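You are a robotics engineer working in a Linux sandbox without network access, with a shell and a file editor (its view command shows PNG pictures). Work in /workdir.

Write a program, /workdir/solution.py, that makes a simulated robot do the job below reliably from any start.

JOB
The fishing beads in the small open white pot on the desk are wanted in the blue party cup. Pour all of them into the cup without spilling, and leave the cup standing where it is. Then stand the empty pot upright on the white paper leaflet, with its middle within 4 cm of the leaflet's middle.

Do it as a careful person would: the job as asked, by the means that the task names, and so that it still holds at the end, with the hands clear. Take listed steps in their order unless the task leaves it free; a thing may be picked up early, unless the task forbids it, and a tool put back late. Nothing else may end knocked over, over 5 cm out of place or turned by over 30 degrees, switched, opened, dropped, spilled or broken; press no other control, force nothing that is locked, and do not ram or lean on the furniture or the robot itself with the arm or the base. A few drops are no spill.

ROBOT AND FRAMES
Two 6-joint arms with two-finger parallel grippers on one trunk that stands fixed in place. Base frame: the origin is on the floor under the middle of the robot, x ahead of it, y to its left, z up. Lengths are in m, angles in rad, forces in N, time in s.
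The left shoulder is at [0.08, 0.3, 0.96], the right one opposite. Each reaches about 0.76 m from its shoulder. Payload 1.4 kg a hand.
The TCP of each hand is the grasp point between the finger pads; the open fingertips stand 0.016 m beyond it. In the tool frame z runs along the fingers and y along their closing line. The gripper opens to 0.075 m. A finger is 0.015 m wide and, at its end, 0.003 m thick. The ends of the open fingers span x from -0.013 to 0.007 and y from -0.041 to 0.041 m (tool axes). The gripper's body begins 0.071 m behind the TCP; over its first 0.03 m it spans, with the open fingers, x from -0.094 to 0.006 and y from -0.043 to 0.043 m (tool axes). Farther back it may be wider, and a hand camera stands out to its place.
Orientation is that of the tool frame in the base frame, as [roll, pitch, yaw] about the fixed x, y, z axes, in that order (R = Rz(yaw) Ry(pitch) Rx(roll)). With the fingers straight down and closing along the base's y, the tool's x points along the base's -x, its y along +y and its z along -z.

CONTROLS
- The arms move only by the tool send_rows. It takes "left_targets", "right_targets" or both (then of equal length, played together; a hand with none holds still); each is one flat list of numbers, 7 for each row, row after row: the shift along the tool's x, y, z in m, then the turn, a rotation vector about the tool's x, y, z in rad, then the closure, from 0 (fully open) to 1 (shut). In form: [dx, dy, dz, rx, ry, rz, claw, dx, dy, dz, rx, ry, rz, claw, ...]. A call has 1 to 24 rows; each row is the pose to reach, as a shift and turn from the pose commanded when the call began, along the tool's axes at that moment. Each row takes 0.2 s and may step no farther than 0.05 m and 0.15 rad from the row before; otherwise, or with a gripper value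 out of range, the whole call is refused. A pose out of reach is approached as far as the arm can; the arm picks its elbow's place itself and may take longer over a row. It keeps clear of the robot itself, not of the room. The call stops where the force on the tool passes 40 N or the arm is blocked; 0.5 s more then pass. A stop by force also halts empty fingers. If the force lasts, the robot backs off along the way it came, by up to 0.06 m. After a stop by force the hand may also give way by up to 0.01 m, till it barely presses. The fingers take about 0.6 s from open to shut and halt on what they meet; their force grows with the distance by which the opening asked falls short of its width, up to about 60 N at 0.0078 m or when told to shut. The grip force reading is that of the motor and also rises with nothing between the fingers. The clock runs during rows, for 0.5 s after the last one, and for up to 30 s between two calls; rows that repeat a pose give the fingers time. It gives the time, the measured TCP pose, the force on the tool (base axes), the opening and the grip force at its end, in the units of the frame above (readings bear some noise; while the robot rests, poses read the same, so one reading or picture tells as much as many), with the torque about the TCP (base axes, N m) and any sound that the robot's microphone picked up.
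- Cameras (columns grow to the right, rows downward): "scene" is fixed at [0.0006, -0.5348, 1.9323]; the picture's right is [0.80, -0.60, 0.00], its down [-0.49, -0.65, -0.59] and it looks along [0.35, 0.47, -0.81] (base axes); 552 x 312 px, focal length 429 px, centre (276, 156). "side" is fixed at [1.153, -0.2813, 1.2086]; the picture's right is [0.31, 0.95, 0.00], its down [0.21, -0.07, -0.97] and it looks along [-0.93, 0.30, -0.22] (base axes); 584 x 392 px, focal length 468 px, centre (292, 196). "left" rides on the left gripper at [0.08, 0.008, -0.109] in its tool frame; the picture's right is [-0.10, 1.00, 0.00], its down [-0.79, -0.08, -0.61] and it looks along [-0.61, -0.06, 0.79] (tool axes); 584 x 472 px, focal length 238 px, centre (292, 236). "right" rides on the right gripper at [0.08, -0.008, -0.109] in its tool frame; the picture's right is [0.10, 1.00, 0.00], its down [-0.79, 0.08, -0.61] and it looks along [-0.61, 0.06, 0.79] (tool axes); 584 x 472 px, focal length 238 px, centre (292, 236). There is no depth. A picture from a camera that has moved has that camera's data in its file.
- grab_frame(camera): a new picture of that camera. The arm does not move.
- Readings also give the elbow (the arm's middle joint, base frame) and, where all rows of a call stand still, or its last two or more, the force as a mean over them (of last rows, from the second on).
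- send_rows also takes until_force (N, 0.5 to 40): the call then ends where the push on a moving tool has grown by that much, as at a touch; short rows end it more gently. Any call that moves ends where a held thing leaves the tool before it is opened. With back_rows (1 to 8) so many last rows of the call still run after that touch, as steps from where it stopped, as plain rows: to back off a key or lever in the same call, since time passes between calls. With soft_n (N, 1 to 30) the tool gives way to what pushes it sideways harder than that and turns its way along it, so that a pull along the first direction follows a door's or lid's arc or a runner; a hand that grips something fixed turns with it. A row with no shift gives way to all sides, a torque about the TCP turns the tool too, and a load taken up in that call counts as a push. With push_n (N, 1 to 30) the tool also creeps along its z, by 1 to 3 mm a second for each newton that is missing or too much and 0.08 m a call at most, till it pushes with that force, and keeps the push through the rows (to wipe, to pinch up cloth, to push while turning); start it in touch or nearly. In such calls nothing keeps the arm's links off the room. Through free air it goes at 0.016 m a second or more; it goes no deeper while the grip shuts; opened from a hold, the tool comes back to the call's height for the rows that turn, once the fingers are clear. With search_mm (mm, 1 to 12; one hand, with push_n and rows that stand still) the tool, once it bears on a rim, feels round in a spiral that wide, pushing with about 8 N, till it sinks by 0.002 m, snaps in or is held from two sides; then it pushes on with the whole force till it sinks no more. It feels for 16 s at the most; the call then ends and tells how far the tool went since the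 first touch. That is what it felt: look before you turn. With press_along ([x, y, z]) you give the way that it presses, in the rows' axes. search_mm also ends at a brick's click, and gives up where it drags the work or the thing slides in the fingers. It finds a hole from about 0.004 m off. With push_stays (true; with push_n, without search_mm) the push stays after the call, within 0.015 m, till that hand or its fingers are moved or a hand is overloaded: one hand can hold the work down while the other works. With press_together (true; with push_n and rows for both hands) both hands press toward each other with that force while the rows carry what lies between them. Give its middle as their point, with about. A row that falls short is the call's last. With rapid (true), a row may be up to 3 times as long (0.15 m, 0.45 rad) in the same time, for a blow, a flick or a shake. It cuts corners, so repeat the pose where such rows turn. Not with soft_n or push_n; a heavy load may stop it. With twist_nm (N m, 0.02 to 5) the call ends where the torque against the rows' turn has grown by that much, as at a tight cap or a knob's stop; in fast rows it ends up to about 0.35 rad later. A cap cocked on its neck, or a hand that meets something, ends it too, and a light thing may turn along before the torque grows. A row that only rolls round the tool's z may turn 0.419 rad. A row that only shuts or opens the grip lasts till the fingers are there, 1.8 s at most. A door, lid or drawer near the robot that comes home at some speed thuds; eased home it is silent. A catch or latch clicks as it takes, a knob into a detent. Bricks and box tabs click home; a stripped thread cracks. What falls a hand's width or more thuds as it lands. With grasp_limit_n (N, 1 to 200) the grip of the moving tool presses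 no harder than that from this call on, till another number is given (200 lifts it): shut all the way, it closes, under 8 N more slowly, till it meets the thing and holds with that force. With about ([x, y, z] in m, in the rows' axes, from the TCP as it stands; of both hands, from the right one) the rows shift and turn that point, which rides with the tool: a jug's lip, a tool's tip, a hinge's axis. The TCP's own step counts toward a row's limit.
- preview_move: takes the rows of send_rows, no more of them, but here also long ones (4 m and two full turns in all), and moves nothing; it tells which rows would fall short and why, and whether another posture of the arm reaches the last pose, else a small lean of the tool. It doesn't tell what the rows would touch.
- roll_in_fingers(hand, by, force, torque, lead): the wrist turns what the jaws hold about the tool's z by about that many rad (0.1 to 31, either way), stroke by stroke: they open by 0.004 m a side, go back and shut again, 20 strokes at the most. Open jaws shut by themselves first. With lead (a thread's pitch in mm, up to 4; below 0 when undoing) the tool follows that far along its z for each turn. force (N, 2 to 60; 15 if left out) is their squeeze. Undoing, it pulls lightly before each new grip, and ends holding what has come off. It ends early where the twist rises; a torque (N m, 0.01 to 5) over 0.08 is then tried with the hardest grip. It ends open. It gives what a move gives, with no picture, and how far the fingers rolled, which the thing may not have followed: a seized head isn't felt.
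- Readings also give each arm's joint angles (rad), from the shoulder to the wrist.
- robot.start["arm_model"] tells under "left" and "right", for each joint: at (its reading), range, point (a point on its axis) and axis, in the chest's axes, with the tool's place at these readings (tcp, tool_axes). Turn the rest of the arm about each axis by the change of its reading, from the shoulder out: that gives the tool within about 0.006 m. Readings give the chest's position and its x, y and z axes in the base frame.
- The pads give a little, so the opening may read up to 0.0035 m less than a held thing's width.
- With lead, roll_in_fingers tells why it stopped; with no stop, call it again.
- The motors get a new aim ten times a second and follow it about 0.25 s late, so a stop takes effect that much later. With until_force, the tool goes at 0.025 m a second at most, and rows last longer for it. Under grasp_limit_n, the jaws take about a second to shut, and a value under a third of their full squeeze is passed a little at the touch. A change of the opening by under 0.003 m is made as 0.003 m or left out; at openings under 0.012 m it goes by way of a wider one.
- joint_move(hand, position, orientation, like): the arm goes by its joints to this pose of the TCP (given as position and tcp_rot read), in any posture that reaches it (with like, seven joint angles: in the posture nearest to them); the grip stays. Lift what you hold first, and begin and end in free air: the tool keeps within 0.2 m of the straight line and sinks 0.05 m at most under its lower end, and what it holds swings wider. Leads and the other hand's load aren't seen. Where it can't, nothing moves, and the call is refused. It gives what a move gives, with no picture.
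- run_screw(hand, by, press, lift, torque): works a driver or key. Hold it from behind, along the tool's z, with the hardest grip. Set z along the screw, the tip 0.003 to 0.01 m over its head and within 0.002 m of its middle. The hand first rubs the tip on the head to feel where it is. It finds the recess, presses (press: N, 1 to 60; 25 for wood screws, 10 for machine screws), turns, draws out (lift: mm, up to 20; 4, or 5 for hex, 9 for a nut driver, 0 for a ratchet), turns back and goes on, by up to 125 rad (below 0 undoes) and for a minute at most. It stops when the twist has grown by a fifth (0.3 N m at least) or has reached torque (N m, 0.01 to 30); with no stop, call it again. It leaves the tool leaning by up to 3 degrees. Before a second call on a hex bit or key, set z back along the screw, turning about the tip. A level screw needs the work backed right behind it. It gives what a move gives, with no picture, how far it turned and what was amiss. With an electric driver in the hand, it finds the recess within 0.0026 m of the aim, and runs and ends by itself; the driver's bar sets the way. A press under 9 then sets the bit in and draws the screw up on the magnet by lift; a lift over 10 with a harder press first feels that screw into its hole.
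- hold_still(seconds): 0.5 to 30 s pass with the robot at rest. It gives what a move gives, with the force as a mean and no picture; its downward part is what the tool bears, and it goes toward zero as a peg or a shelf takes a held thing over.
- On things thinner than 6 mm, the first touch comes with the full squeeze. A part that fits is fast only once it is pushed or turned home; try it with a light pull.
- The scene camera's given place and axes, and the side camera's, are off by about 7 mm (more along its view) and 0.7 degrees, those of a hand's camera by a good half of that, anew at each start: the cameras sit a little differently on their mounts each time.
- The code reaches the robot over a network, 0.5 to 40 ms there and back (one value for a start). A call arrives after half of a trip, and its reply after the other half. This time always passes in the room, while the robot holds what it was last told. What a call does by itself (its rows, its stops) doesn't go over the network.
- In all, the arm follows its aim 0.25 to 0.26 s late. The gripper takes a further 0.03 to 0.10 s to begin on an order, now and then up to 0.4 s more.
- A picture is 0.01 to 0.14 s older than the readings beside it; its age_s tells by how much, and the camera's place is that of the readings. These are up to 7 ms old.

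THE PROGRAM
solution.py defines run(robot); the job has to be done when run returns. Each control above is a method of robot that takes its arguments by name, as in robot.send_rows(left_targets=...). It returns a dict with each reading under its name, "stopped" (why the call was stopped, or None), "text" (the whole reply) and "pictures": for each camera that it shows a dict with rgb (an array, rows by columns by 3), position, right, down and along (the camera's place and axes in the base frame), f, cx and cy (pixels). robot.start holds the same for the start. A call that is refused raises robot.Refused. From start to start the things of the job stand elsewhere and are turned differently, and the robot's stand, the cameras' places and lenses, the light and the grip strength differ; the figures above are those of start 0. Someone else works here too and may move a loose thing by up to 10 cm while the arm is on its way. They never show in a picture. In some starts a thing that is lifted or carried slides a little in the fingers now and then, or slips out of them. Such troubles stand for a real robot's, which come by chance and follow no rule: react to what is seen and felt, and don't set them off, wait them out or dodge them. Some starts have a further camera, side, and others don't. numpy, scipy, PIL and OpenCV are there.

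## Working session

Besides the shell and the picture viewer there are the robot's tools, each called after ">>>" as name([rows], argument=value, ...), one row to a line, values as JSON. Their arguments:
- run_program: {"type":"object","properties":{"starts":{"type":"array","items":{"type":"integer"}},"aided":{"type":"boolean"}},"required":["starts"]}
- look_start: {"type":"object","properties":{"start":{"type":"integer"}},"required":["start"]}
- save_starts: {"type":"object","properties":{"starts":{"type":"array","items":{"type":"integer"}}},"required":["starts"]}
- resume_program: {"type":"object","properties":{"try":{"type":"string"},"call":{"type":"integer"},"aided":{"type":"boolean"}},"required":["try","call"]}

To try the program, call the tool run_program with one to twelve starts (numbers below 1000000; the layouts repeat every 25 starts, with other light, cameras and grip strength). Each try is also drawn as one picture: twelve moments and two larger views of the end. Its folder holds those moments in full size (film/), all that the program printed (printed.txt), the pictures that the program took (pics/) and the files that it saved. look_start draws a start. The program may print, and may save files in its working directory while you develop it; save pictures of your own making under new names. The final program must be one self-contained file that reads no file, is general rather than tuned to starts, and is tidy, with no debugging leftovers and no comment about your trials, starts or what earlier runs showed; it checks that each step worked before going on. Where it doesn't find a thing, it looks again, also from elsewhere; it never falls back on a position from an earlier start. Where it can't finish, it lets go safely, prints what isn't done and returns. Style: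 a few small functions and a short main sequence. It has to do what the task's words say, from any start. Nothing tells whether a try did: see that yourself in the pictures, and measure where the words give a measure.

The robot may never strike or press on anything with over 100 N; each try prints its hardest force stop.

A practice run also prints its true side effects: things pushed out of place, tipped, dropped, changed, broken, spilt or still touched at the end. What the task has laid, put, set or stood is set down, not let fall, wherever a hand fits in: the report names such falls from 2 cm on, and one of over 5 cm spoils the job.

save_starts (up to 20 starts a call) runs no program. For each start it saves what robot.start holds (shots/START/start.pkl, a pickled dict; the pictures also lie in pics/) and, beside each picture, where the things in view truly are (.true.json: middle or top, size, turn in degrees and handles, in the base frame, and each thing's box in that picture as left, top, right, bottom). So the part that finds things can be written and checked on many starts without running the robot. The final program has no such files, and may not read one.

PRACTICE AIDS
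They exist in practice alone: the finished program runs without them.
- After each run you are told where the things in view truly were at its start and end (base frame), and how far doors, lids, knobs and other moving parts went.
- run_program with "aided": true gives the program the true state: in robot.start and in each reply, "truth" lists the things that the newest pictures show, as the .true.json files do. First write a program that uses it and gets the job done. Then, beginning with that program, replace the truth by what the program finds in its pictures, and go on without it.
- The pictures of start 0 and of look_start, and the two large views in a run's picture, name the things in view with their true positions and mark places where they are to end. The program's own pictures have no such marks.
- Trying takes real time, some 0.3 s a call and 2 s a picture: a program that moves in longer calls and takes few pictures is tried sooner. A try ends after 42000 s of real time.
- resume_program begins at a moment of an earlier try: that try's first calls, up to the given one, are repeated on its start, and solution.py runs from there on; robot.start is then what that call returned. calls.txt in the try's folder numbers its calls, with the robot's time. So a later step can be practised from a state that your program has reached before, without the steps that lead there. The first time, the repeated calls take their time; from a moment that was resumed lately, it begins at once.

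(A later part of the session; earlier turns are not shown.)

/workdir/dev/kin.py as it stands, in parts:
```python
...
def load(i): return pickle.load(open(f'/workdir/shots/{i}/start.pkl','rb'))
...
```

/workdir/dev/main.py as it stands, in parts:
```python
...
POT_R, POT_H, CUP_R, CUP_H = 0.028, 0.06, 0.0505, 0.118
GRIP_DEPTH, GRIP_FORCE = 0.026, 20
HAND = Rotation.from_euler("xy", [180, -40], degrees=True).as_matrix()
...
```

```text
truly, parts that move: humidity dial turns from 0 (shut) to 180 (open) degrees: 0 at the start, 0 to 0 on the way, 0 at the end; clear swivel box lid turns from 0 (shut) to 110 (open) degrees: -0 at the start, -0 to -0 on the way, -0 at the end; black reel case lid turns from 0 (shut) to 110 (open) degrees: -0 at the start, -0 to -0 on the way, -0 at the end; caps key slides from 0 (shut) to 3 (open) mm: -0 at the start, -0 to -0 on the way, -0 at the end; c key slides from 0 (shut) to 3 (open) mm: -0 at the start, -0 to -0 on the way, -0 at the end; space key slides from 0 (shut) to 3 (open) mm: -0 at the start, -0 to -0 on the way, -0 at the end; a key slides from 0 (shut) to 3 (open) mm: -0 at the start, -0 to -0 on the way, -0 at the end; v key slides from 0 (shut) to 3 (open) mm: -0 at the start, -0 to -0 on the way, -0 at the end
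Done.

start 222: the program ran to its end; ended at 109 s after 73 calls; force stops 0; side effects: none; picture: runs/014_start222/film.png
truly, at the start (base frame, m): bead pot middle [0.427, -0.038, 0.79], turned 109.0 degrees; blue party cup middle [0.665, -0.057, 0.822], turned -45.0 degrees; reel leaflet middle [0.576, 0.046, 0.761], turned -45.0 degrees; humidity dial middle [0.395, 0.397, 0.798], turned to 0.0 degrees (shut 0.0, open 180.0); tan stone middle [0.674, -0.188, 0.778], turned -25.0 degrees; control key middle [0.72, -0.218, 0.783], slid to -0.0 (shut 0.0, open 0.003); alt key middle [0.745, -0.243, 0.783], slid to -0.0 (shut 0.0, open 0.003); left shift key middle [0.736, -0.203, 0.783], slid to -0.0 (shut 0.0, open 0.003); silver swivel middle [0.706, 0.105, 0.813], turned -66.0 degrees; caps key middle [0.748, -0.187, 0.783], slid to -0.0 (shut 0.0, open 0.003); z key middle [0.758, -0.225, 0.783], slid to -0.0 (shut 0.0, open 0.003); silver swivel middle [0.741, 0.136, 0.812], turned -42.0 degrees; x key middle [0.772, -0.239, 0.783], slid to -0.0 (shut 0.0, open 0.003); a key middle [0.768, -0.206, 0.783], slid to -0.0 (shut 0.0, open 0.003); silver swivel middle [0.754, 0.149, 0.812], turned -49.0 degrees; clear swivel box lid middle [0.74, 0.111, 0.827], turned to -0.0 degrees (shut 0.0, open 110.0)
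truly, at the end (base frame, m): bead pot middle [0.571, 0.047, 0.791], turned 124.0 degrees; blue party cup middle [0.665, -0.057, 0.822], turned -45.0 degrees; reel leaflet middle [0.576, 0.046, 0.761], turned -45.0 degrees; humidity dial middle [0.395, 0.397, 0.798], turned to 0.0 degrees (shut 0.0, open 180.0); tan stone middle [0.674, -0.188, 0.778], turned -25.0 degrees; silver swivel middle [0.706, 0.105, 0.813], turned -66.0 degrees; silver swivel middle [0.724, 0.119, 0.813], turned -65.0 degrees; silver swivel middle [0.741, 0.136, 0.812], turned -42.0 degrees; clear swivel box lid middle [0.74, 0.111, 0.827], turned to -0.0 degrees (shut 0.0, open 110.0); silver swivel middle [0.754, 0.149, 0.812], turned -49.0 degrees; clear swivel box middle [0.743, 0.113, 0.816], turned -51.0 degrees; control key middle [0.72, -0.218, 0.783], slid to -0.0 (shut 0.0, open 0.003); gold swivel middle [0.728, 0.076, 0.813], turned -46.0 degrees; black reel case lid middle [0.739, 0.099, 0.805], turned to -0.0 degrees (shut 0.0, open 110.0); gold swivel middle [0.748, 0.091, 0.813], turned -50.0 degrees; gold swivel middle [0.763, 0.106, 0.813], turned -54.0 degrees
truly, parts that move: humidity dial turns from 0 (shut) to 180 (open) degrees: 0 at the start, 0 to 0 on the way, 0 at the end; control key slides from 0 (shut) to 3 (open) mm: -0 at the start, -0 to -0 on the way, -0 at the end; alt key slides from 0 (shut) to 3 (open) mm: -0 at the start, -0 to -0 on the way, -0 at the end; left shift key slides from 0 (shut) to 3 (open) mm: -0 at the start, -0 to -0 on the way, -0 at the end; caps key slides from 0 (shut) to 3 (open) mm: -0 at the start, -0 to -0 on the way, -0 at the end; z key slides from 0 (shut) to 3 (open) mm: -0 at the start, -0 to -0 on the way, -0 at the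 end; x key slides from 0 (shut) to 3 (open) mm: -0 at the start, -0 to -0 on the way, -0 at the end; a key slides from 0 (shut) to 3 (open) mm: -0 at the start, -0 to -0 on the way, -0 at the end
Done.

start 223: the program ran to its end; ended at 103 s after 72 calls; force stops 0; side effects: none; picture: runs/014_start223/film.png
truly, at the start (base frame, m): bead pot middle [0.429, -0.025, 0.79], turned 155.0 degrees; blue party cup middle [0.588, -0.069, 0.822], turned 139.0 degrees; reel leaflet middle [0.541, 0.081, 0.761], turned -45.0 degrees; humidity dial middle [0.359, 0.433, 0.798], turned to 0.0 degrees (shut 0.0, open 180.0); tan stone middle [0.639, -0.152, 0.778], turned -25.0 degrees; silver swivel middle [0.67, 0.14, 0.813], turned -66.0 degrees; control key middle [0.684, -0.182, 0.783], slid to -0.0 (shut 0.0, open 0.003); alt key middle [0.709, -0.207, 0.783], slid to -0.0 (shut 0.0, open 0.003); left shift key middle [0.701, -0.168, 0.783], slid to -0.0 (shut 0.0, open 0.003); clear swivel box lid middle [0.704, 0.146, 0.827], turned to -0.0 degrees (shut 0.0, open 110.0); clear swivel box middle [0.707, 0.149, 0.816], turned -51.0 degrees; black reel case lid middle [0.703, 0.134, 0.805], turned to -0.0 degrees (shut 0.0, open 110.0); z key middle [0.723, -0.19, 0.783], slid to -0.0 (shut 0.0, open 0.003); caps key middle [0.713, -0.151, 0.783], slid to -0.0 (shut 0.0, open 0.003); x key middle [0.736, -0.203, 0.783], slid to -0.0 (shut 0.0, open 0.003); black reel case middle [0.705, 0.137, 0.781], turned -41.0 degrees
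truly, at the end (base frame, m): bead pot middle [0.534, 0.07, 0.791], turned 166.0 degrees; blue party cup middle [0.588, -0.069, 0.822], turned 139.0 degrees; reel leaflet middle [0.541, 0.081, 0.761], turned -45.0 degrees; silver swivel middle [0.67, 0.14, 0.813], turned -66.0 degrees; humidity dial middle [0.359, 0.433, 0.798], turned to 0.0 degrees (shut 0.0, open 180.0); silver swivel middle [0.688, 0.154, 0.813], turned -65.0 degrees; clear swivel box lid middle [0.704, 0.146, 0.827], turned to -0.0 degrees (shut 0.0, open 110.0); silver swivel middle [0.706, 0.171, 0.812], turned -42.0 degrees; silver swivel middle [0.719, 0.184, 0.812], turned -49.0 degrees; clear swivel box middle [0.707, 0.149, 0.816], turned -51.0 degrees; gold swivel middle [0.693, 0.111, 0.813], turned -46.0 degrees; tan stone middle [0.639, -0.152, 0.778], turned -25.0 degrees; black reel case lid middle [0.703, 0.134, 0.805], turned to -0.0 degrees (shut 0.0, open 110.0); gold swivel middle [0.713, 0.127, 0.813], turned -50.0 degrees; gold swivel middle [0.728, 0.142, 0.813], turned -54.0 degrees; black reel case middle [0.705, 0.137, 0.781], turned -41.0 degrees
truly, parts that move: humidity dial turns from 0 (shut) to 180 (open) degrees: 0 at the start, 0 to 0 on the way, 0 at the end; control key slides from 0 (shut) to 3 (open) mm: -0 at the start, -0 to -0 on the way, -0 at the end; alt key slides from 0 (shut) to 3 (open) mm: -0 at the start, -0 to -0 on the way, -0 at the end; left shift key slides from 0 (shut) to 3 (open) mm: -0 at the start, -0 to -0 on the way, -0 at the end; clear swivel box lid turns from 0 (shut) to 110 (open) degrees: -0 at the start, -0 to -0 on the way, -0 at the end; black reel case lid turns from 0 (shut) to 110 (open) degrees: -0 at the start, -0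 to -0 on the way, -0 at the end; z key slides from 0 (shut) to 3 (open) mm: -0 at the start, -0 to -0 on the way, -0 at the end; caps key slides from 0 (shut) to 3 (open) mm: -0 at the start, -0 to -0 on the way, -0 at the end
Done.
```

View /workdir/runs/014_start215/film.png

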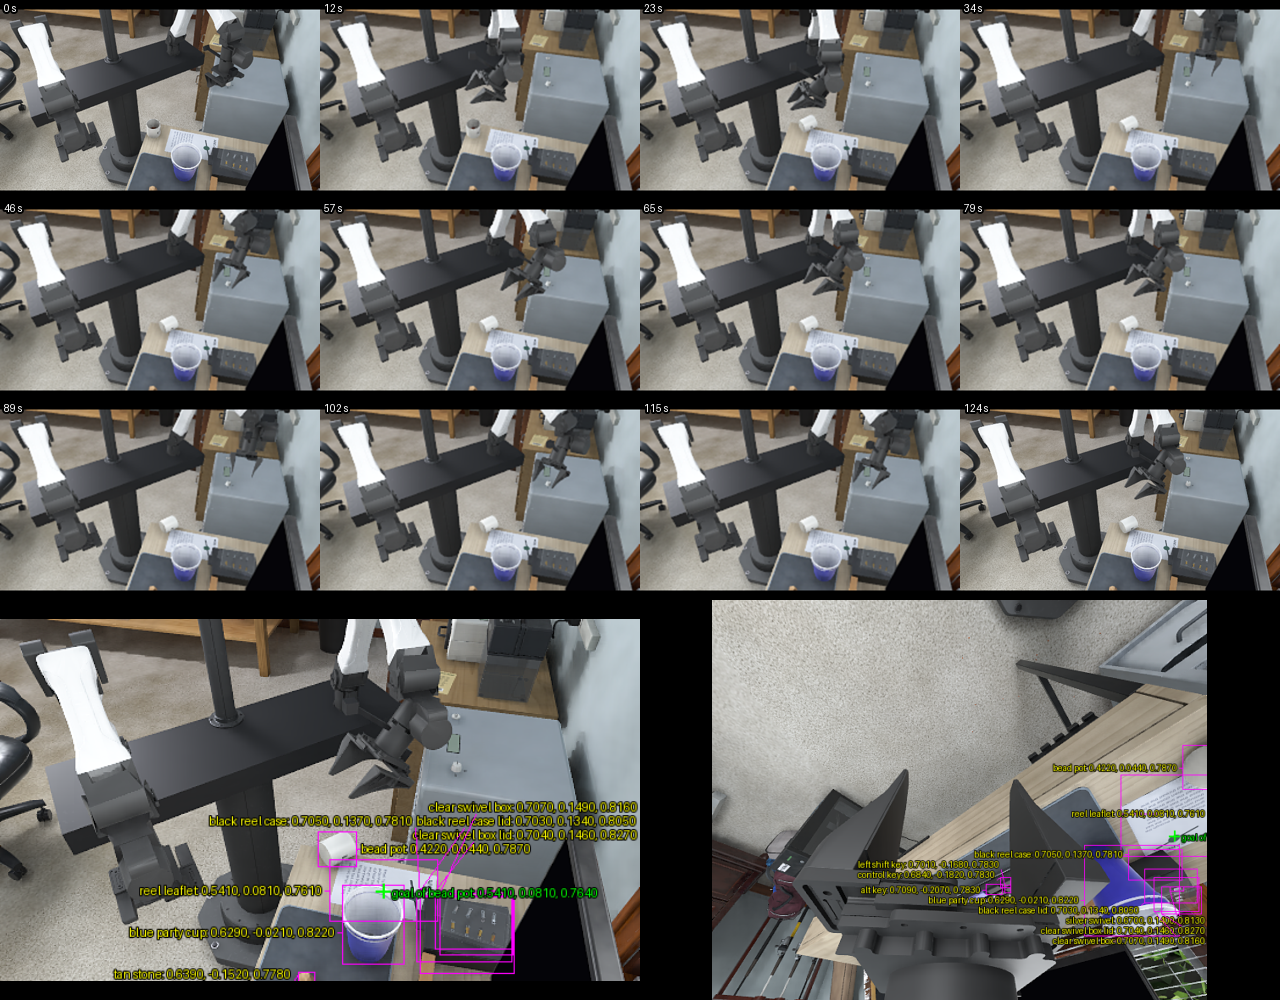

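```bash
cd /workdir && cat runs/014_start215/calls.txt | head -50 | tr '\n' ';'; echo; ls runs/014_start215/pics | grep png | tr '\n' ' '; echo; cat runs/014_start219/calls.txt | head -40 | tr '\n' ';'; echo; ls runs/014_start219/pics | grep png | tr '\n' ' '; python3 - <<'E'
from PIL import Image, ImageDraw
import glob, os, json
for s in (215,219):
    fs=sorted(glob.glob(f'runs/014_start{s}/pics/*_left.png'))[3:15]
    W,H=420,340
    m=Image.new('RGB',(4*W,3*H))
    for i,f in enumerate(fs):
        c=Image.open(f).convert('RGB').resize((W,H),Image.LANCZOS)
        j=json.load(open(f[:-3]+'json'))
        ImageDraw.Draw(c).text((4,4),f'{s} {os.path.basename(f)} {[round(v,3) for v in j["position"]]}',fill=(255,0,0))
        m.paste(c,((i%4)*W,(i//4)*H))
    m.save(f'dev/slip{s}.png')
E
```

```text
1 5.4 s send_rows;2 8.7 s send_rows;3 8.7 s grab_frame;4 9.4 s grab_frame;5 11.7 s send_rows;6 12.9 s send_rows;7 12.9 s grab_frame;8 14.5 s send_rows;9 14.5 s grab_frame;10 15.8 s send_rows;11 15.8 s grab_frame;12 17.0 s send_rows;13 17.0 s grab_frame;14 19.5 s send_rows;15 20.4 s send_rows;16 21.1 s send_rows;17 21.2 s grab_frame;18 23.4 s send_rows;19 24.4 s send_rows;20 26.1 s send_rows;21 27.4 s send_rows;22 28.8 s send_rows;23 28.8 s grab_frame;24 29.5 s grab_frame;25 32.2 s send_rows;26 32.2 s grab_frame;27 34.2 s send_rows;28 34.2 s grab_frame;29 37.4 s send_rows;30 39.0 s send_rows;31 39.1 s grab_frame;32 40.9 s send_rows;33 42.5 s send_rows;34 42.5 s grab_frame;35 43.3 s grab_frame;36 45.9 s send_rows;37 45.9 s grab_frame;38 48.0 s send_rows;39 48.0 s grab_frame;40 51.2 s send_rows;41 52.8 s send_rows;42 52.8 s grab_frame;43 54.6 s send_rows;44 56.1 s send_rows;45 56.1 s grab_frame;46 56.9 s grab_frame;47 59.5 s send_rows;48 59.6 s grab_frame;49 61.6 s send_rows;50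 61.6 s grab_frame;
000_left.png 000_right.png 000_scene.png 000_side.png 004_left.png 005_left.png 009_left.png 011_left.png 013_left.png 016_left.png 020_left.png 028_left.png 029_left.png 031_left.png 034_left.png 037_left.png 041_left.png 042_left.png 044_left.png 047_left.png 051_left.png 054_left.png 055_left.png 058_left.png 060_left.png 064_left.png 067_left.png 068_left.png 071_left.png 073_left.png 077_left.png 081_left.png 082_left.png 084_left.png 087_left.png 091_left.png 094_left.png 095_left.png 098_left.png 100_left.png 104_left.png 107_left.png 108_left.png 111_left.png 113_left.png 117_left.png 
1 5.4 s send_rows;2 8.7 s send_rows;3 8.8 s grab_frame;4 9.6 s grab_frame;5 12.3 s send_rows;6 13.6 s send_rows;7 13.6 s grab_frame;8 15.3 s send_rows;9 15.3 s grab_frame;10 16.7 s send_rows;11 16.7 s grab_frame;12 18.0 s send_rows;13 18.0 s grab_frame;14 19.0 s send_rows;15 19.1 s grab_frame;16 21.5 s send_rows;17 22.4 s send_rows;18 22.5 s grab_frame;19 24.9 s send_rows;20 26.1 s send_rows;21 27.8 s send_rows;22 28.9 s send_rows;23 30.7 s send_rows;24 30.8 s grab_frame;25 31.5 s grab_frame;26 34.2 s send_rows;27 35.6 s send_rows;28 35.6 s grab_frame;29 37.2 s send_rows;30 37.3 s grab_frame;31 38.5 s send_rows;32 38.6 s grab_frame;33 39.8 s send_rows;34 39.9 s grab_frame;35 42.3 s send_rows;36 43.2 s send_rows;37 44.0 s send_rows;38 44.0 s grab_frame;39 46.7 s send_rows;40 46.7 s grab_frame;
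000_left.png 000_right.png 000_scene.png 000_side.png 004_left.png 005_left.png 009_left.png 011_left.png 013_left.png 016_left.png 018_left.png 021_left.png 029_left.png 030_left.png 033_left.png 036_left.png 038_left.png 040_left.png 045_left.png 047_left.png 051_left.png 053_left.png 056_left.png 058_left.png 078_left.png 088_left.png 108_left.png 109_left.png 
```

View /workdir/dev/slip215.png

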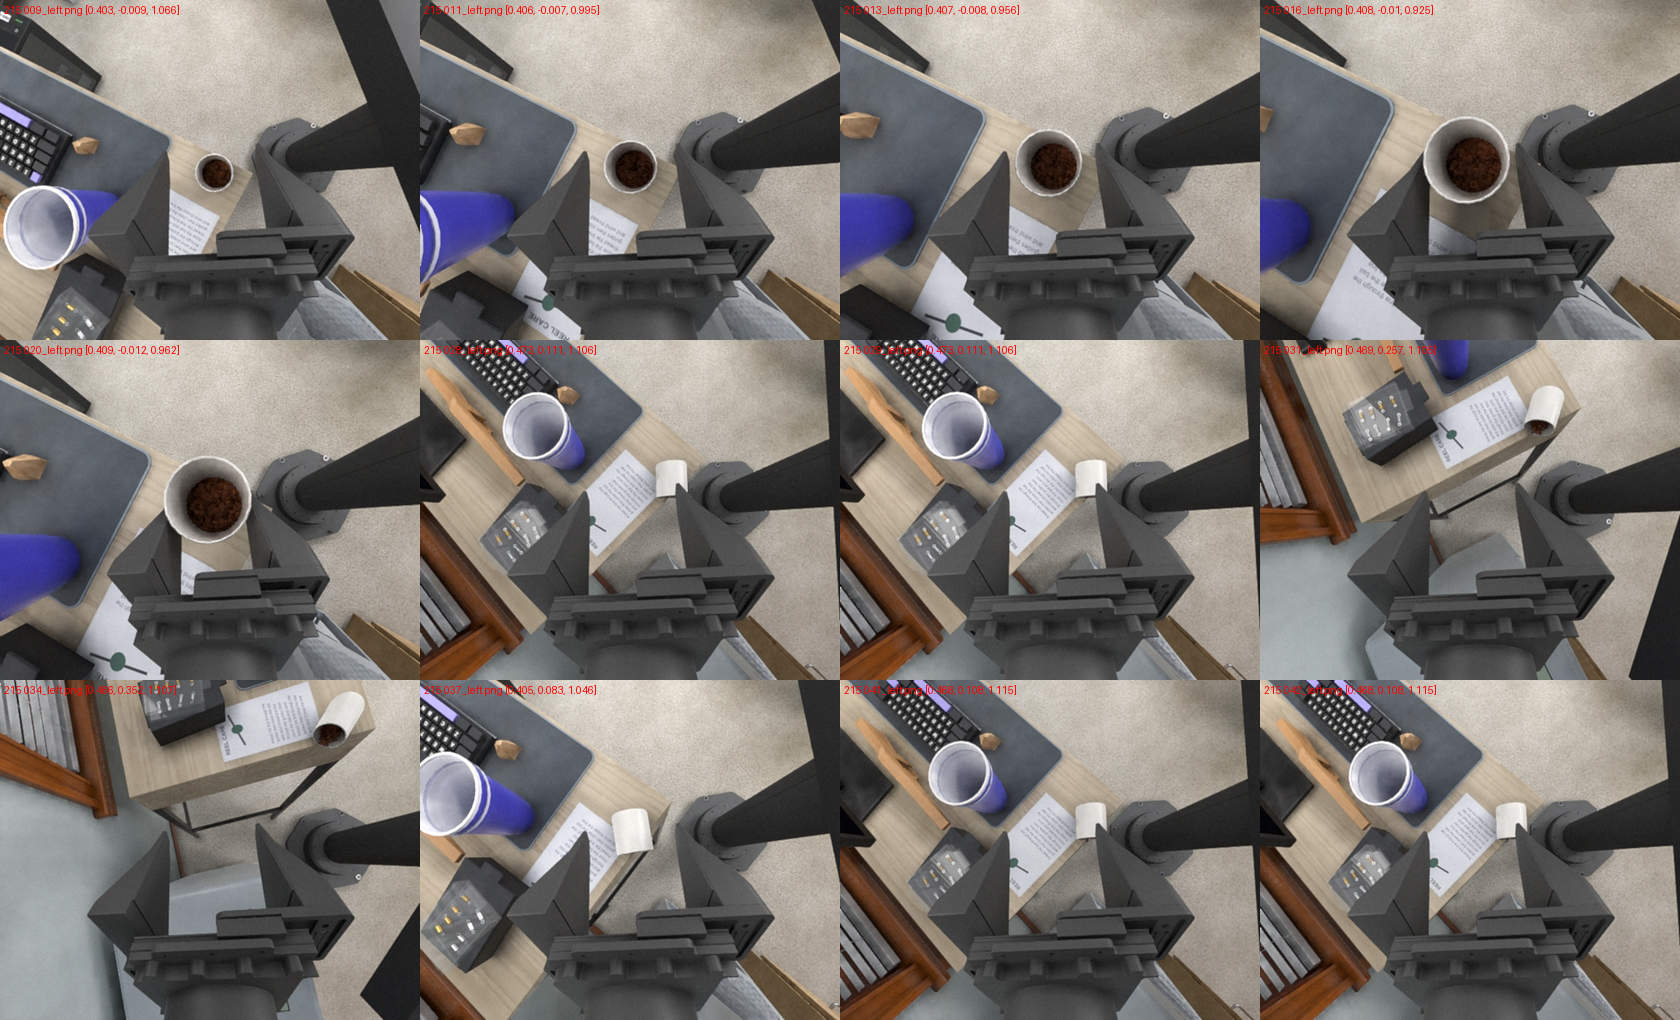

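```bash
cd /workdir && python3 - <<'E'
from PIL import Image, ImageDraw
import glob, os, json, numpy as np
starts=range(212,224)
W,H=400,324
m=Image.new('RGB',(4*W,3*H))
for i,s in enumerate(starts):
    fs=sorted(glob.glob(f'runs/014_start{s}/pics/*_left.png'))
    a=Image.open(fs[-3]).convert('RGB').crop((200,130,400,330)).resize((130,130),Image.LANCZOS)
    c=Image.open(fs[-1]).convert('RGB').resize((W,H),Image.LANCZOS)
    c.paste(a,(W-130,H-130))
    e=Image.open(fs[-4]).convert('RGB').resize((160,130),Image.LANCZOS)
    c.paste(e,(0,H-130))
    ImageDraw.Draw(c).text((4,4),f'{s}',fill=(255,0,0))
    m.paste(c,((i%4)*W,(i//4)*H))
m.save('dev/final2.png')
d={212:((.58,.109),(.576,.117)),213:((.51,.118),(.506,.117)),214:((.561,.098),(.541,.081)),216:((.558,.074),(.541,.081)),217:((.569,.115),(.576,.117)),218:((.534,.14),(.541,.152)),219:((.532,.078),(.541,.081)),220:((.545,.082),(.541,.081)),221:((.52,.12),(.506,.117)),222:((.571,.047),(.576,.046)),223:((.534,.07),(.541,.081))}
print({k: round(1000*np.linalg.norm(np.subtract(a,b))) for k,(a,b) in d.items()})
pots={200:(.439,.021),201:(.464,-.062),202:(.411,-.019),203:(.384,.004),204:(.44,-.057),205:(.499,-.028),206:(.445,.008),207:(.419,-.031),208:(.468,.017),209:(.433,-.048),210:(.399,-.01),211:(.397,-.002),212:(.491,-.003),213:(.381,.009),214:(.455,-.05),215:(.412,-.023),216:(.402,-.004),217:(.475,-.003),218:(.454,.018),219:(.445,-.033),220:(.453,-.055),221:(.422,-.006),222:(.427,-.038),223:(.429,-.025)}
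for s,p in pots.items():
    ps=[np.array(json.load(open(f))['position']) for f in sorted(glob.glob(f'runs/01[34]_start{s}/pics/*_left.json'))]
    low=min(ps[:10],key=lambda q:q[2]); print(s, np.round(1000*(low[:2]-p)), end='; ')
E
```

```text
{212: 9, 213: 4, 214: 26, 216: 18, 217: 7, 218: 14, 219: 9, 220: 4, 221: 14, 222: 5, 223: 13}
200 [-5. 10.]; 201 [-10.   5.]; 202 [-1. 15.]; 203 [-5. 10.]; 204 [-5.  7.]; 205 [-6.  5.]; 206 [-6.  3.]; 207 [-4.  5.]; 208 [-11.  14.]; 209 [-5.  4.]; 210 [-7.  6.]; 211 [-5.  9.]; 212 [-4.  8.]; 213 [-6.  2.]; 214 [-7. -7.]; 215 [-4. 13.]; 216 [-5.  7.]; 217 [ 0. 10.]; 218 [-6. 11.]; 219 [ 1. 12.]; 220 [-8.  1.]; 221 [-7.  1.]; 222 [-9.  5.]; 223 [-1. 13.]; 
```

View /workdir/dev/final2.png

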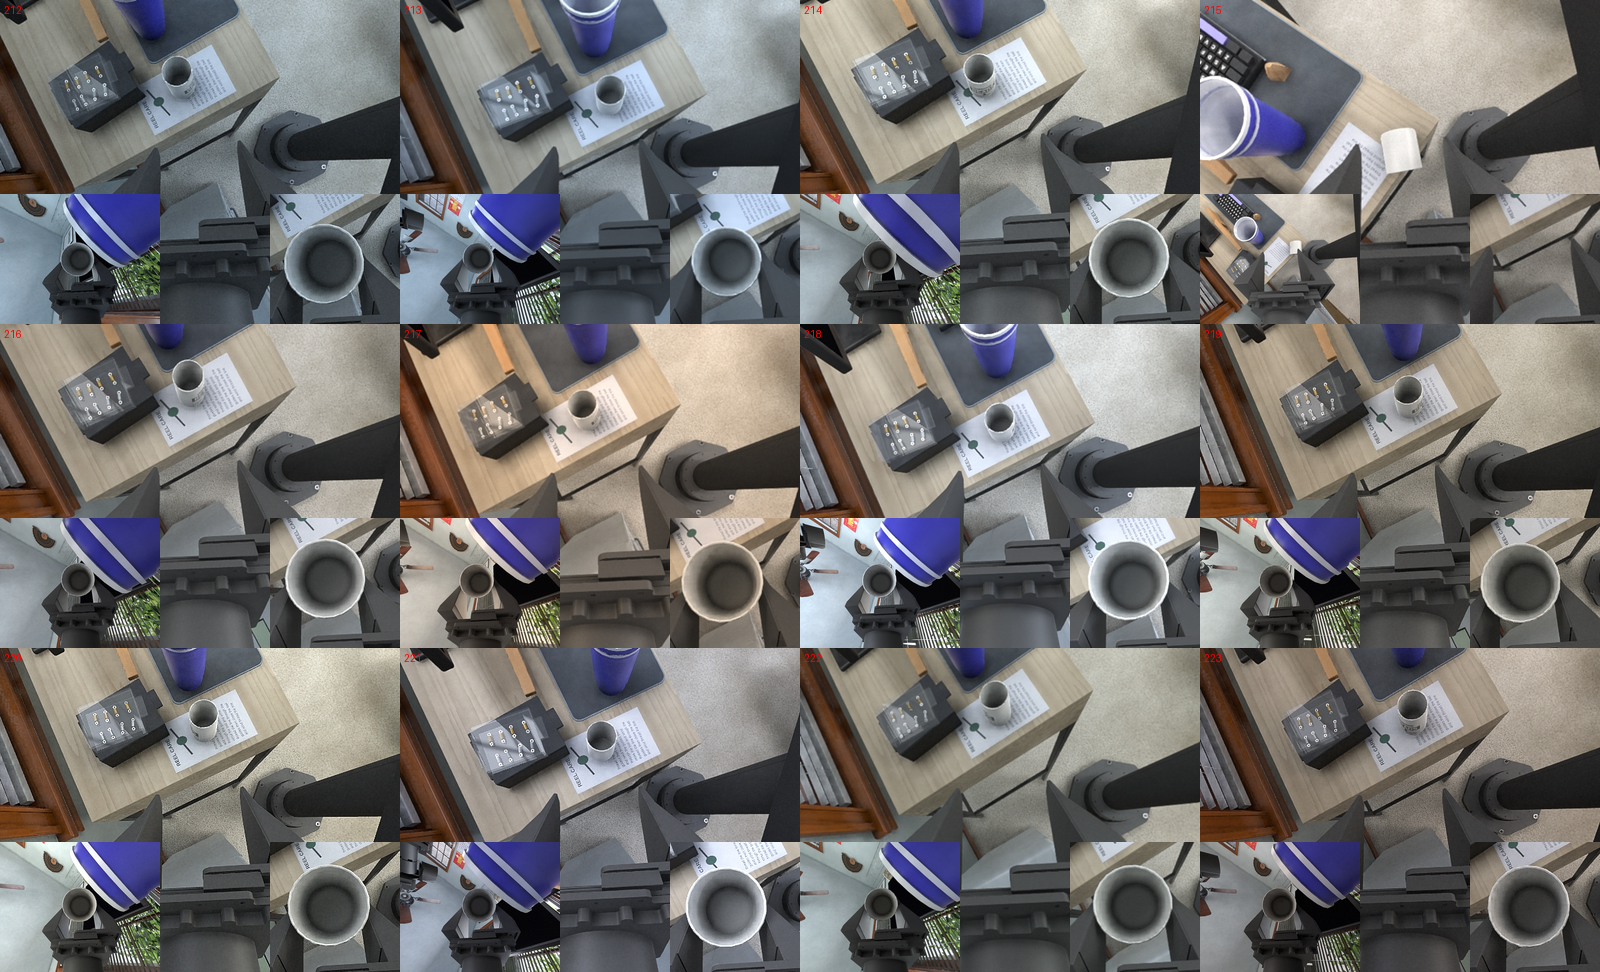

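View /workdir/runs/014_start220/film.png

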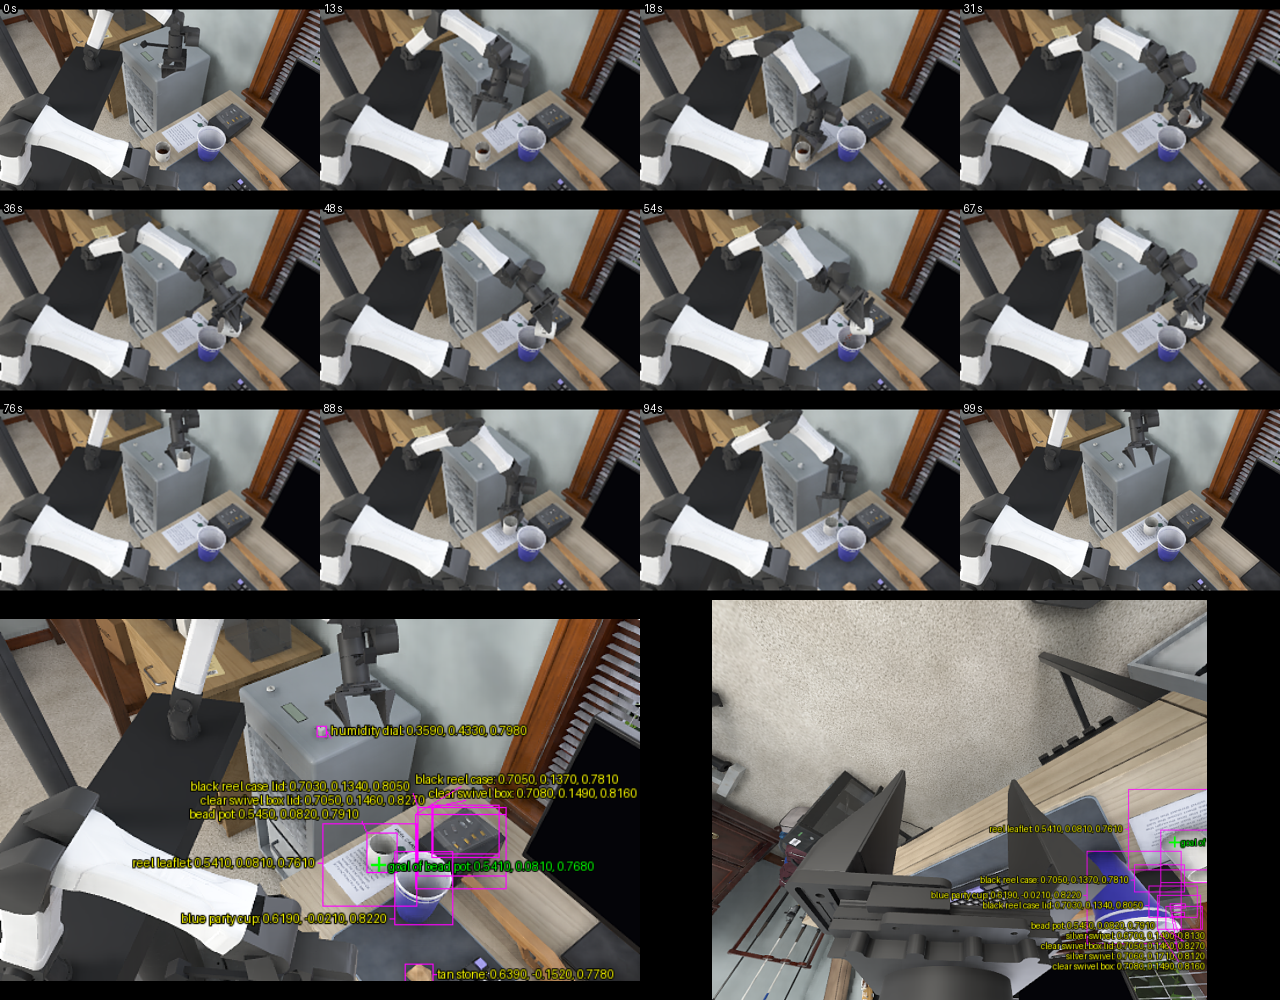

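```bash
cd /workdir && cp dev/main.py dev/main_v1_unaided_23of24.py && cat dev/shim.py && sed 's/GRIP_DEPTH, GRIP_FORCE = 0.026, 20/GRIP_DEPTH, GRIP_FORCE = 0.026, 40/' dev/main.py > solution.py && cat dev/shim.py >> solution.py && grep -n "GRIP_FORCE =" solution.py; ls dev
```

```text
# ======== dev shim
import time as _t
_L=[];_S={'truth':{},'n':0}
_I=lambda v,k=1000:'['+' '.join('%d'%round(x*k) for x in np.ravel(v))+']'
_min,_fit,_send,_run,_look,_tilted=minimize,fit,Arm.send,run,look,tilted
def minimize(*a,**k):
    r=_min(*a,**k);_S['q']=-r.fun;return r
def fit(pic,thing,guess,spread):
    r=_fit(pic,thing,guess,spread)
    n={'pot':'bead pot','cup':'blue party cup','leaflet':'reel leaflet'}[thing.name];t=_S['truth'].get(n)
    e='' if r is None or t is None or guess[2]<.3 else 'err'+_I(r-t['centre']-thing.height/2*UP)
    _L.append(f"    pic{_S['n']} fit {thing.name} {None if r is None else _I(r)} q{_S['q']:.2f} {e}")
    return r
def tilted(arm,tilt,extra_gap=0.):
    _L.append(f'  tilt {tilt}');return _tilted(arm,tilt,extra_gap)
def _snd(s,poses):
    try:_send(s,poses)
    finally:
        r=s.reading;p,R=s.pose();_S['truth'].update({t['name']:t for t in r.get('truth') or []})
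        _L.append(f"  send{len(poses)} t{r['clock']:.0f} at{_I(p)} e{_I(p-poses[-1][0])} r{_I(Rotation.from_matrix(R@poses[-1][1].T).as_rotvec(),57.3)} tau{np.degrees(np.arccos(R[2,2])):.0f} q{_I(s.joints(),100)} F{_I(r['left_contact_force'],1)} o{r['left_opening']*1000:.0f} {r['stopped'] or ''} "+' '.join(l for l in r['text'].split('\n') if l and not l.startswith(('left','right','chest','clock','truth')))[:300])
Arm.send=_snd
class _Robot:
    def __init__(s,r): s.r=r
    def __getattr__(s,k): return getattr(s.r,k)
    def grab_frame(s,camera):
        r=s.r.grab_frame(camera=camera);_S['n']+=1
        T=_S['truth'];T.update({t['name']:t for t in r.get('truth') or []})
        if T:_L.append('    true '+' '.join(n.split()[-1]+_I(T[n]['centre'])+str(T[n].get('tilt')) for n in('bead pot','blue party cup','reel leaflet') if n in T))
        return r
def _trace(f):
    def g(*a,**k):
        _L.append('## '+f.__name__)
        try: return f(*a,**k)
        except Trouble as e: _L.append(f'!! {f.__name__}: {e}');raise
    return g
pick_up,close_in,pour,set_down,stand_on_leaflet,let_go=map(_trace,(pick_up,close_in,pour,set_down,stand_on_leaflet,let_go))
def run(robot):
    try:
        _run(_Robot(robot))
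        r=robot.grab_frame(camera='scene')
    finally: open('log.txt','w').write('\n'.join(_L)+'\n')
19:GRIP_DEPTH, GRIP_FORCE = 0.026, 40
camclear.py
data.py
e1.py
e10.py
e11.py
e12.py
e13.py
e14.py
e2.py
e3.py
e4.py
e5.py
e6.py
e7.py
e8.py
e9.py
ends.py
f45.txt
f5.py
f50.txt
f6.py
f7.py
f8.py
f9.py
feas.py
feas2.py
feas3.py
feas4.py
final2.png
final_ends.png
final_held.png
final_last.png
head.py
kin.py
m0.png
m1.png
main.py
main_v1_unaided_23of24.py
main_v2.py
mont.py
off.py
place.py
shim.py
showlog.py
slip215.png
slip219.png
stats.py
t1.py
tab.py
vis.py
x2.py
x3.py
```

>>> run_program(starts=[215,219], aided=true)

```text
start 215: the program ran to its end; ended at 96 s after 69 calls; force stops 0; side effects: none; picture: runs/015_start215/film.png
truly, at the start (base frame, m): bead pot middle [0.412, -0.023, 0.79], turned 153.0 degrees; blue party cup middle [0.629, -0.021, 0.822], turned -45.0 degrees; reel leaflet middle [0.541, 0.081, 0.761], turned -45.0 degrees; humidity dial middle [0.359, 0.433, 0.798], turned to 0.0 degrees (shut 0.0, open 180.0); tan stone middle [0.639, -0.152, 0.778], turned -25.0 degrees; control key middle [0.684, -0.182, 0.783], slid to -0.0 (shut 0.0, open 0.003); silver swivel middle [0.67, 0.14, 0.813], turned -66.0 degrees; alt key middle [0.709, -0.207, 0.783], slid to -0.0 (shut 0.0, open 0.003); left shift key middle [0.701, -0.168, 0.783], slid to -0.0 (shut 0.0, open 0.003); clear swivel box lid middle [0.704, 0.146, 0.827], turned to -0.0 degrees (shut 0.0, open 110.0); z key middle [0.723, -0.19, 0.783], slid to -0.0 (shut 0.0, open 0.003); clear swivel box middle [0.707, 0.149, 0.816], turned -51.0 degrees; black reel case lid middle [0.703, 0.134, 0.805], turned to -0.0 degrees (shut 0.0, open 110.0); x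 key middle [0.736, -0.203, 0.783], slid to -0.0 (shut 0.0, open 0.003); black reel case middle [0.705, 0.137, 0.781], turned -41.0 degrees; a key middle [0.733, -0.171, 0.783], slid to -0.0 (shut 0.0, open 0.003)
truly, at the end (base frame, m): bead pot middle [0.531, 0.075, 0.791], turned 166.0 degrees; blue party cup middle [0.629, -0.021, 0.822], turned -45.0 degrees; reel leaflet middle [0.541, 0.081, 0.761], turned -45.0 degrees; silver swivel middle [0.67, 0.14, 0.813], turned -66.0 degrees; humidity dial middle [0.359, 0.433, 0.798], turned to 0.0 degrees (shut 0.0, open 180.0); silver swivel middle [0.688, 0.154, 0.813], turned -65.0 degrees; clear swivel box lid middle [0.704, 0.146, 0.827], turned to -0.0 degrees (shut 0.0, open 110.0); silver swivel middle [0.706, 0.171, 0.812], turned -42.0 degrees; silver swivel middle [0.719, 0.184, 0.812], turned -49.0 degrees; clear swivel box middle [0.707, 0.149, 0.816], turned -51.0 degrees; tan stone middle [0.639, -0.152, 0.778], turned -25.0 degrees; gold swivel middle [0.693, 0.111, 0.813], turned -46.0 degrees; black reel case lid middle [0.703, 0.134, 0.805], turned to -0.0 degrees (shut 0.0, open 110.0); gold swivel middle [0.713, 0.127, 0.813], turned -50.0 degrees; gold swivel middle [0.728, 0.142, 0.813], turned -54.0 degrees; control key middle [0.684, -0.182, 0.783], slid to -0.0 (shut 0.0, open 0.003)
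truly, parts that move: humidity dial turns from 0 (shut) to 180 (open) degrees: 0 at the start, 0 to 0 on the way, 0 at the end; control key slides from 0 (shut) to 3 (open) mm: -0 at the start, -0 to -0 on the way, -0 at the end; alt key slides from 0 (shut) to 3 (open) mm: -0 at the start, -0 to -0 on the way, -0 at the end; left shift key slides from 0 (shut) to 3 (open) mm: -0 at the start, -0 to -0 on the way, -0 at the end; clear swivel box lid turns from 0 (shut) to 110 (open) degrees: -0 at the start, -0 to -0 on the way, -0 at the end; z key slides from 0 (shut) to 3 (open) mm: -0 at the start, -0 to -0 on the way, -0 at the end; black reel case lid turns from 0 (shut) to 110 (open) degrees: -0 at the start, -0 to -0 on the way, -0 at the end; x key slides from 0 (shut) to 3 (open) mm: -0 at the start, -0 to -0 on the way, -0 at the end
Done.

start 219: the program ran to its end; ended at 99 s after 72 calls; force stops 0; side effects: none; picture: runs/015_start219/film.png
truly, at the start (base frame, m): bead pot middle [0.445, -0.033, 0.79], turned -98.0 degrees; blue party cup middle [0.585, -0.047, 0.822], turned -50.0 degrees; reel leaflet middle [0.541, 0.081, 0.761], turned -45.0 degrees; humidity dial middle [0.359, 0.433, 0.798], turned to 0.0 degrees (shut 0.0, open 180.0); tan stone middle [0.639, -0.152, 0.778], turned -25.0 degrees; silver swivel middle [0.67, 0.14, 0.813], turned -66.0 degrees; control key middle [0.684, -0.182, 0.783], slid to -0.0 (shut 0.0, open 0.003); alt key middle [0.709, -0.207, 0.783], slid to -0.0 (shut 0.0, open 0.003); silver swivel middle [0.706, 0.171, 0.812], turned -42.0 degrees; clear swivel box lid middle [0.704, 0.146, 0.827], turned to -0.0 degrees (shut 0.0, open 110.0); silver swivel middle [0.719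, 0.184, 0.812], turned -49.0 degrees; clear swivel box middle [0.707, 0.149, 0.816], turned -51.0 degrees; black reel case lid middle [0.703, 0.134, 0.805], turned to -0.0 degrees (shut 0.0, open 110.0); gold swivel middle [0.693, 0.111, 0.813], turned -46.0 degrees; z key middle [0.723, -0.19, 0.783], slid to -0.0 (shut 0.0, open 0.003); black reel case middle [0.705, 0.137, 0.781], turned -41.0 degrees
truly, at the end (base frame, m): bead pot middle [0.533, 0.086, 0.791], turned -84.0 degrees; blue party cup middle [0.585, -0.047, 0.822], turned -50.0 degrees; reel leaflet middle [0.541, 0.081, 0.761], turned -45.0 degrees; silver swivel middle [0.67, 0.14, 0.813], turned -66.0 degrees; silver swivel middle [0.688, 0.154, 0.813], turned -65.0 degrees; humidity dial middle [0.359, 0.433, 0.798], turned to 0.0 degrees (shut 0.0, open 180.0); clear swivel box lid middle [0.704, 0.146, 0.827], turned to -0.0 degrees (shut 0.0, open 110.0); silver swivel middle [0.706, 0.171, 0.812], turned -42.0 degrees; silver swivel middle [0.719, 0.184, 0.812], turned -49.0 degrees; clear swivel box middle [0.707, 0.149, 0.816], turned -51.0 degrees; gold swivel middle [0.693, 0.111, 0.813], turned -46.0 degrees; tan stone middle [0.639, -0.152, 0.778], turned -25.0 degrees; black reel case lid middle [0.703, 0.134, 0.805], turned to -0.0 degrees (shut 0.0, open 110.0); gold swivel middle [0.713, 0.127, 0.813], turned -50.0 degrees; gold swivel middle [0.728, 0.142, 0.813], turned -54.0 degrees; black reel case middle [0.705, 0.137, 0.781], turned -41.0 degrees
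truly, parts that move: humidity dial turns from 0 (shut) to 180 (open) degrees: 0 at the start, 0 to 0 on the way, 0 at the end; control key slides from 0 (shut) to 3 (open) mm: -0 at the start, -0 to -0 on the way, -0 at the end; alt key slides from 0 (shut) to 3 (open) mm: -0 at the start, -0 to -0 on the way, -0 at the end; clear swivel box lid turns from 0 (shut) to 110 (open) degrees: -0 at the start, -0 to -0 on the way, -0 at the end; black reel case lid turns from 0 (shut) to 110 (open) degrees: -0 at the start, -0 to -0 on the way, -0 at the end; z key slides from 0 (shut) to 3 (open) mm: -0 at the start, -0 to -0 on the way, -0 at the end; x key slides from 0 (shut) to 3 (open) mm: -0 at the start, -0 to -0 on the way, -0 at the end; c key slides from 0 (shut) to 3 (open) mm: -0 at the start, -0 to -0 on the way, -0 at the end
Done.
```

```bash
cd /workdir && for s in 215 219; do echo == $s; grep -n "fit pot" runs/015_start$s/log.txt | awk '{print $2,$5,$6,$7,$8}' | tr '\n' ';'; echo; grep -o " o[0-9]* " runs/015_start$s/log.txt | uniq -c | tr '\n' ' '; echo; done; cat dev/main.py dev/shim.py > solution.py; grep -n "GRIP_FORCE =" solution.py; ls runs | tr '\n' ' '
```

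```text
== 215
pic2 [406 -19 828] q0.64;pic3 [410 -19 819] q0.79;pic4 [413 -20 817] q0.76;pic5 [414 -22 815] q0.71;pic6 [415 -23 815] q0.80;pic7 [2 -1 28] q0.78;pic8 [2 0 28] q0.76;pic9 [2 0 28] q0.87;pic10 [2 0 28] q0.85;pic11 [2 0 28] q0.87;pic12 [2 0 28] q0.89;pic13 [2 0 28] q0.74;pic14 [3 -1 22] q0.73;pic16 [521 70 821] q0.61;
      7  o75        5  o53        3  o54        8  o53        1  o54       24  o53        4  o75  
== 219
pic2 [446 -29 818] q0.66;pic3 [450 -31 814] q0.82;pic4 [453 -31 812] q0.82;pic5 [454 -33 811] q0.81;pic6 [456 -32 811] q0.84;pic7 [0 7 31] q0.83;pic8 [0 7 31] q0.77;pic9 [0 7 30] q0.88;pic10 [3 6 26] q0.90;pic11 [3 6 26] q0.89;pic12 [3 5 26] q0.90;pic13 [3 6 26] q0.70;pic14 [4 6 22] q0.77;pic16 [531 93 823] q0.55;
      7  o75        4  o53        2  o54       38  o53        4  o75  
19:GRIP_DEPTH, GRIP_FORCE = 0.026, 20
003_start3 004_start18 005_start14 006_start14 006_start22 006_start3 007_start1 007_start10 007_start11 007_start15 007_start21 007_start5 007_start6 007_start9 008_start100 008_start114 009_start100 009_start101 009_start102 009_start103 009_start104 009_start105 009_start106 009_start107 009_start108 009_start109 010_start110 010_start113 010_start117 010_start118 010_start119 010_start120 010_start121 010_start124 010_start133 010_start139 011_start111 011_start112 011_start115 011_start116 011_start121 011_start122 011_start123 011_start139 012_start103 012_start105 012_start116 012_start122 013_start200 013_start201 013_start202 013_start203 013_start204 013_start205 013_start206 013_start207 013_start208 013_start209 013_start210 013_start211 014_start212 014_start213 014_start214 014_start215 014_start216 014_start217 014_start218 014_start219 014_start220 014_start221 014_start222 014_start223 015_start215 015_start219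 
```

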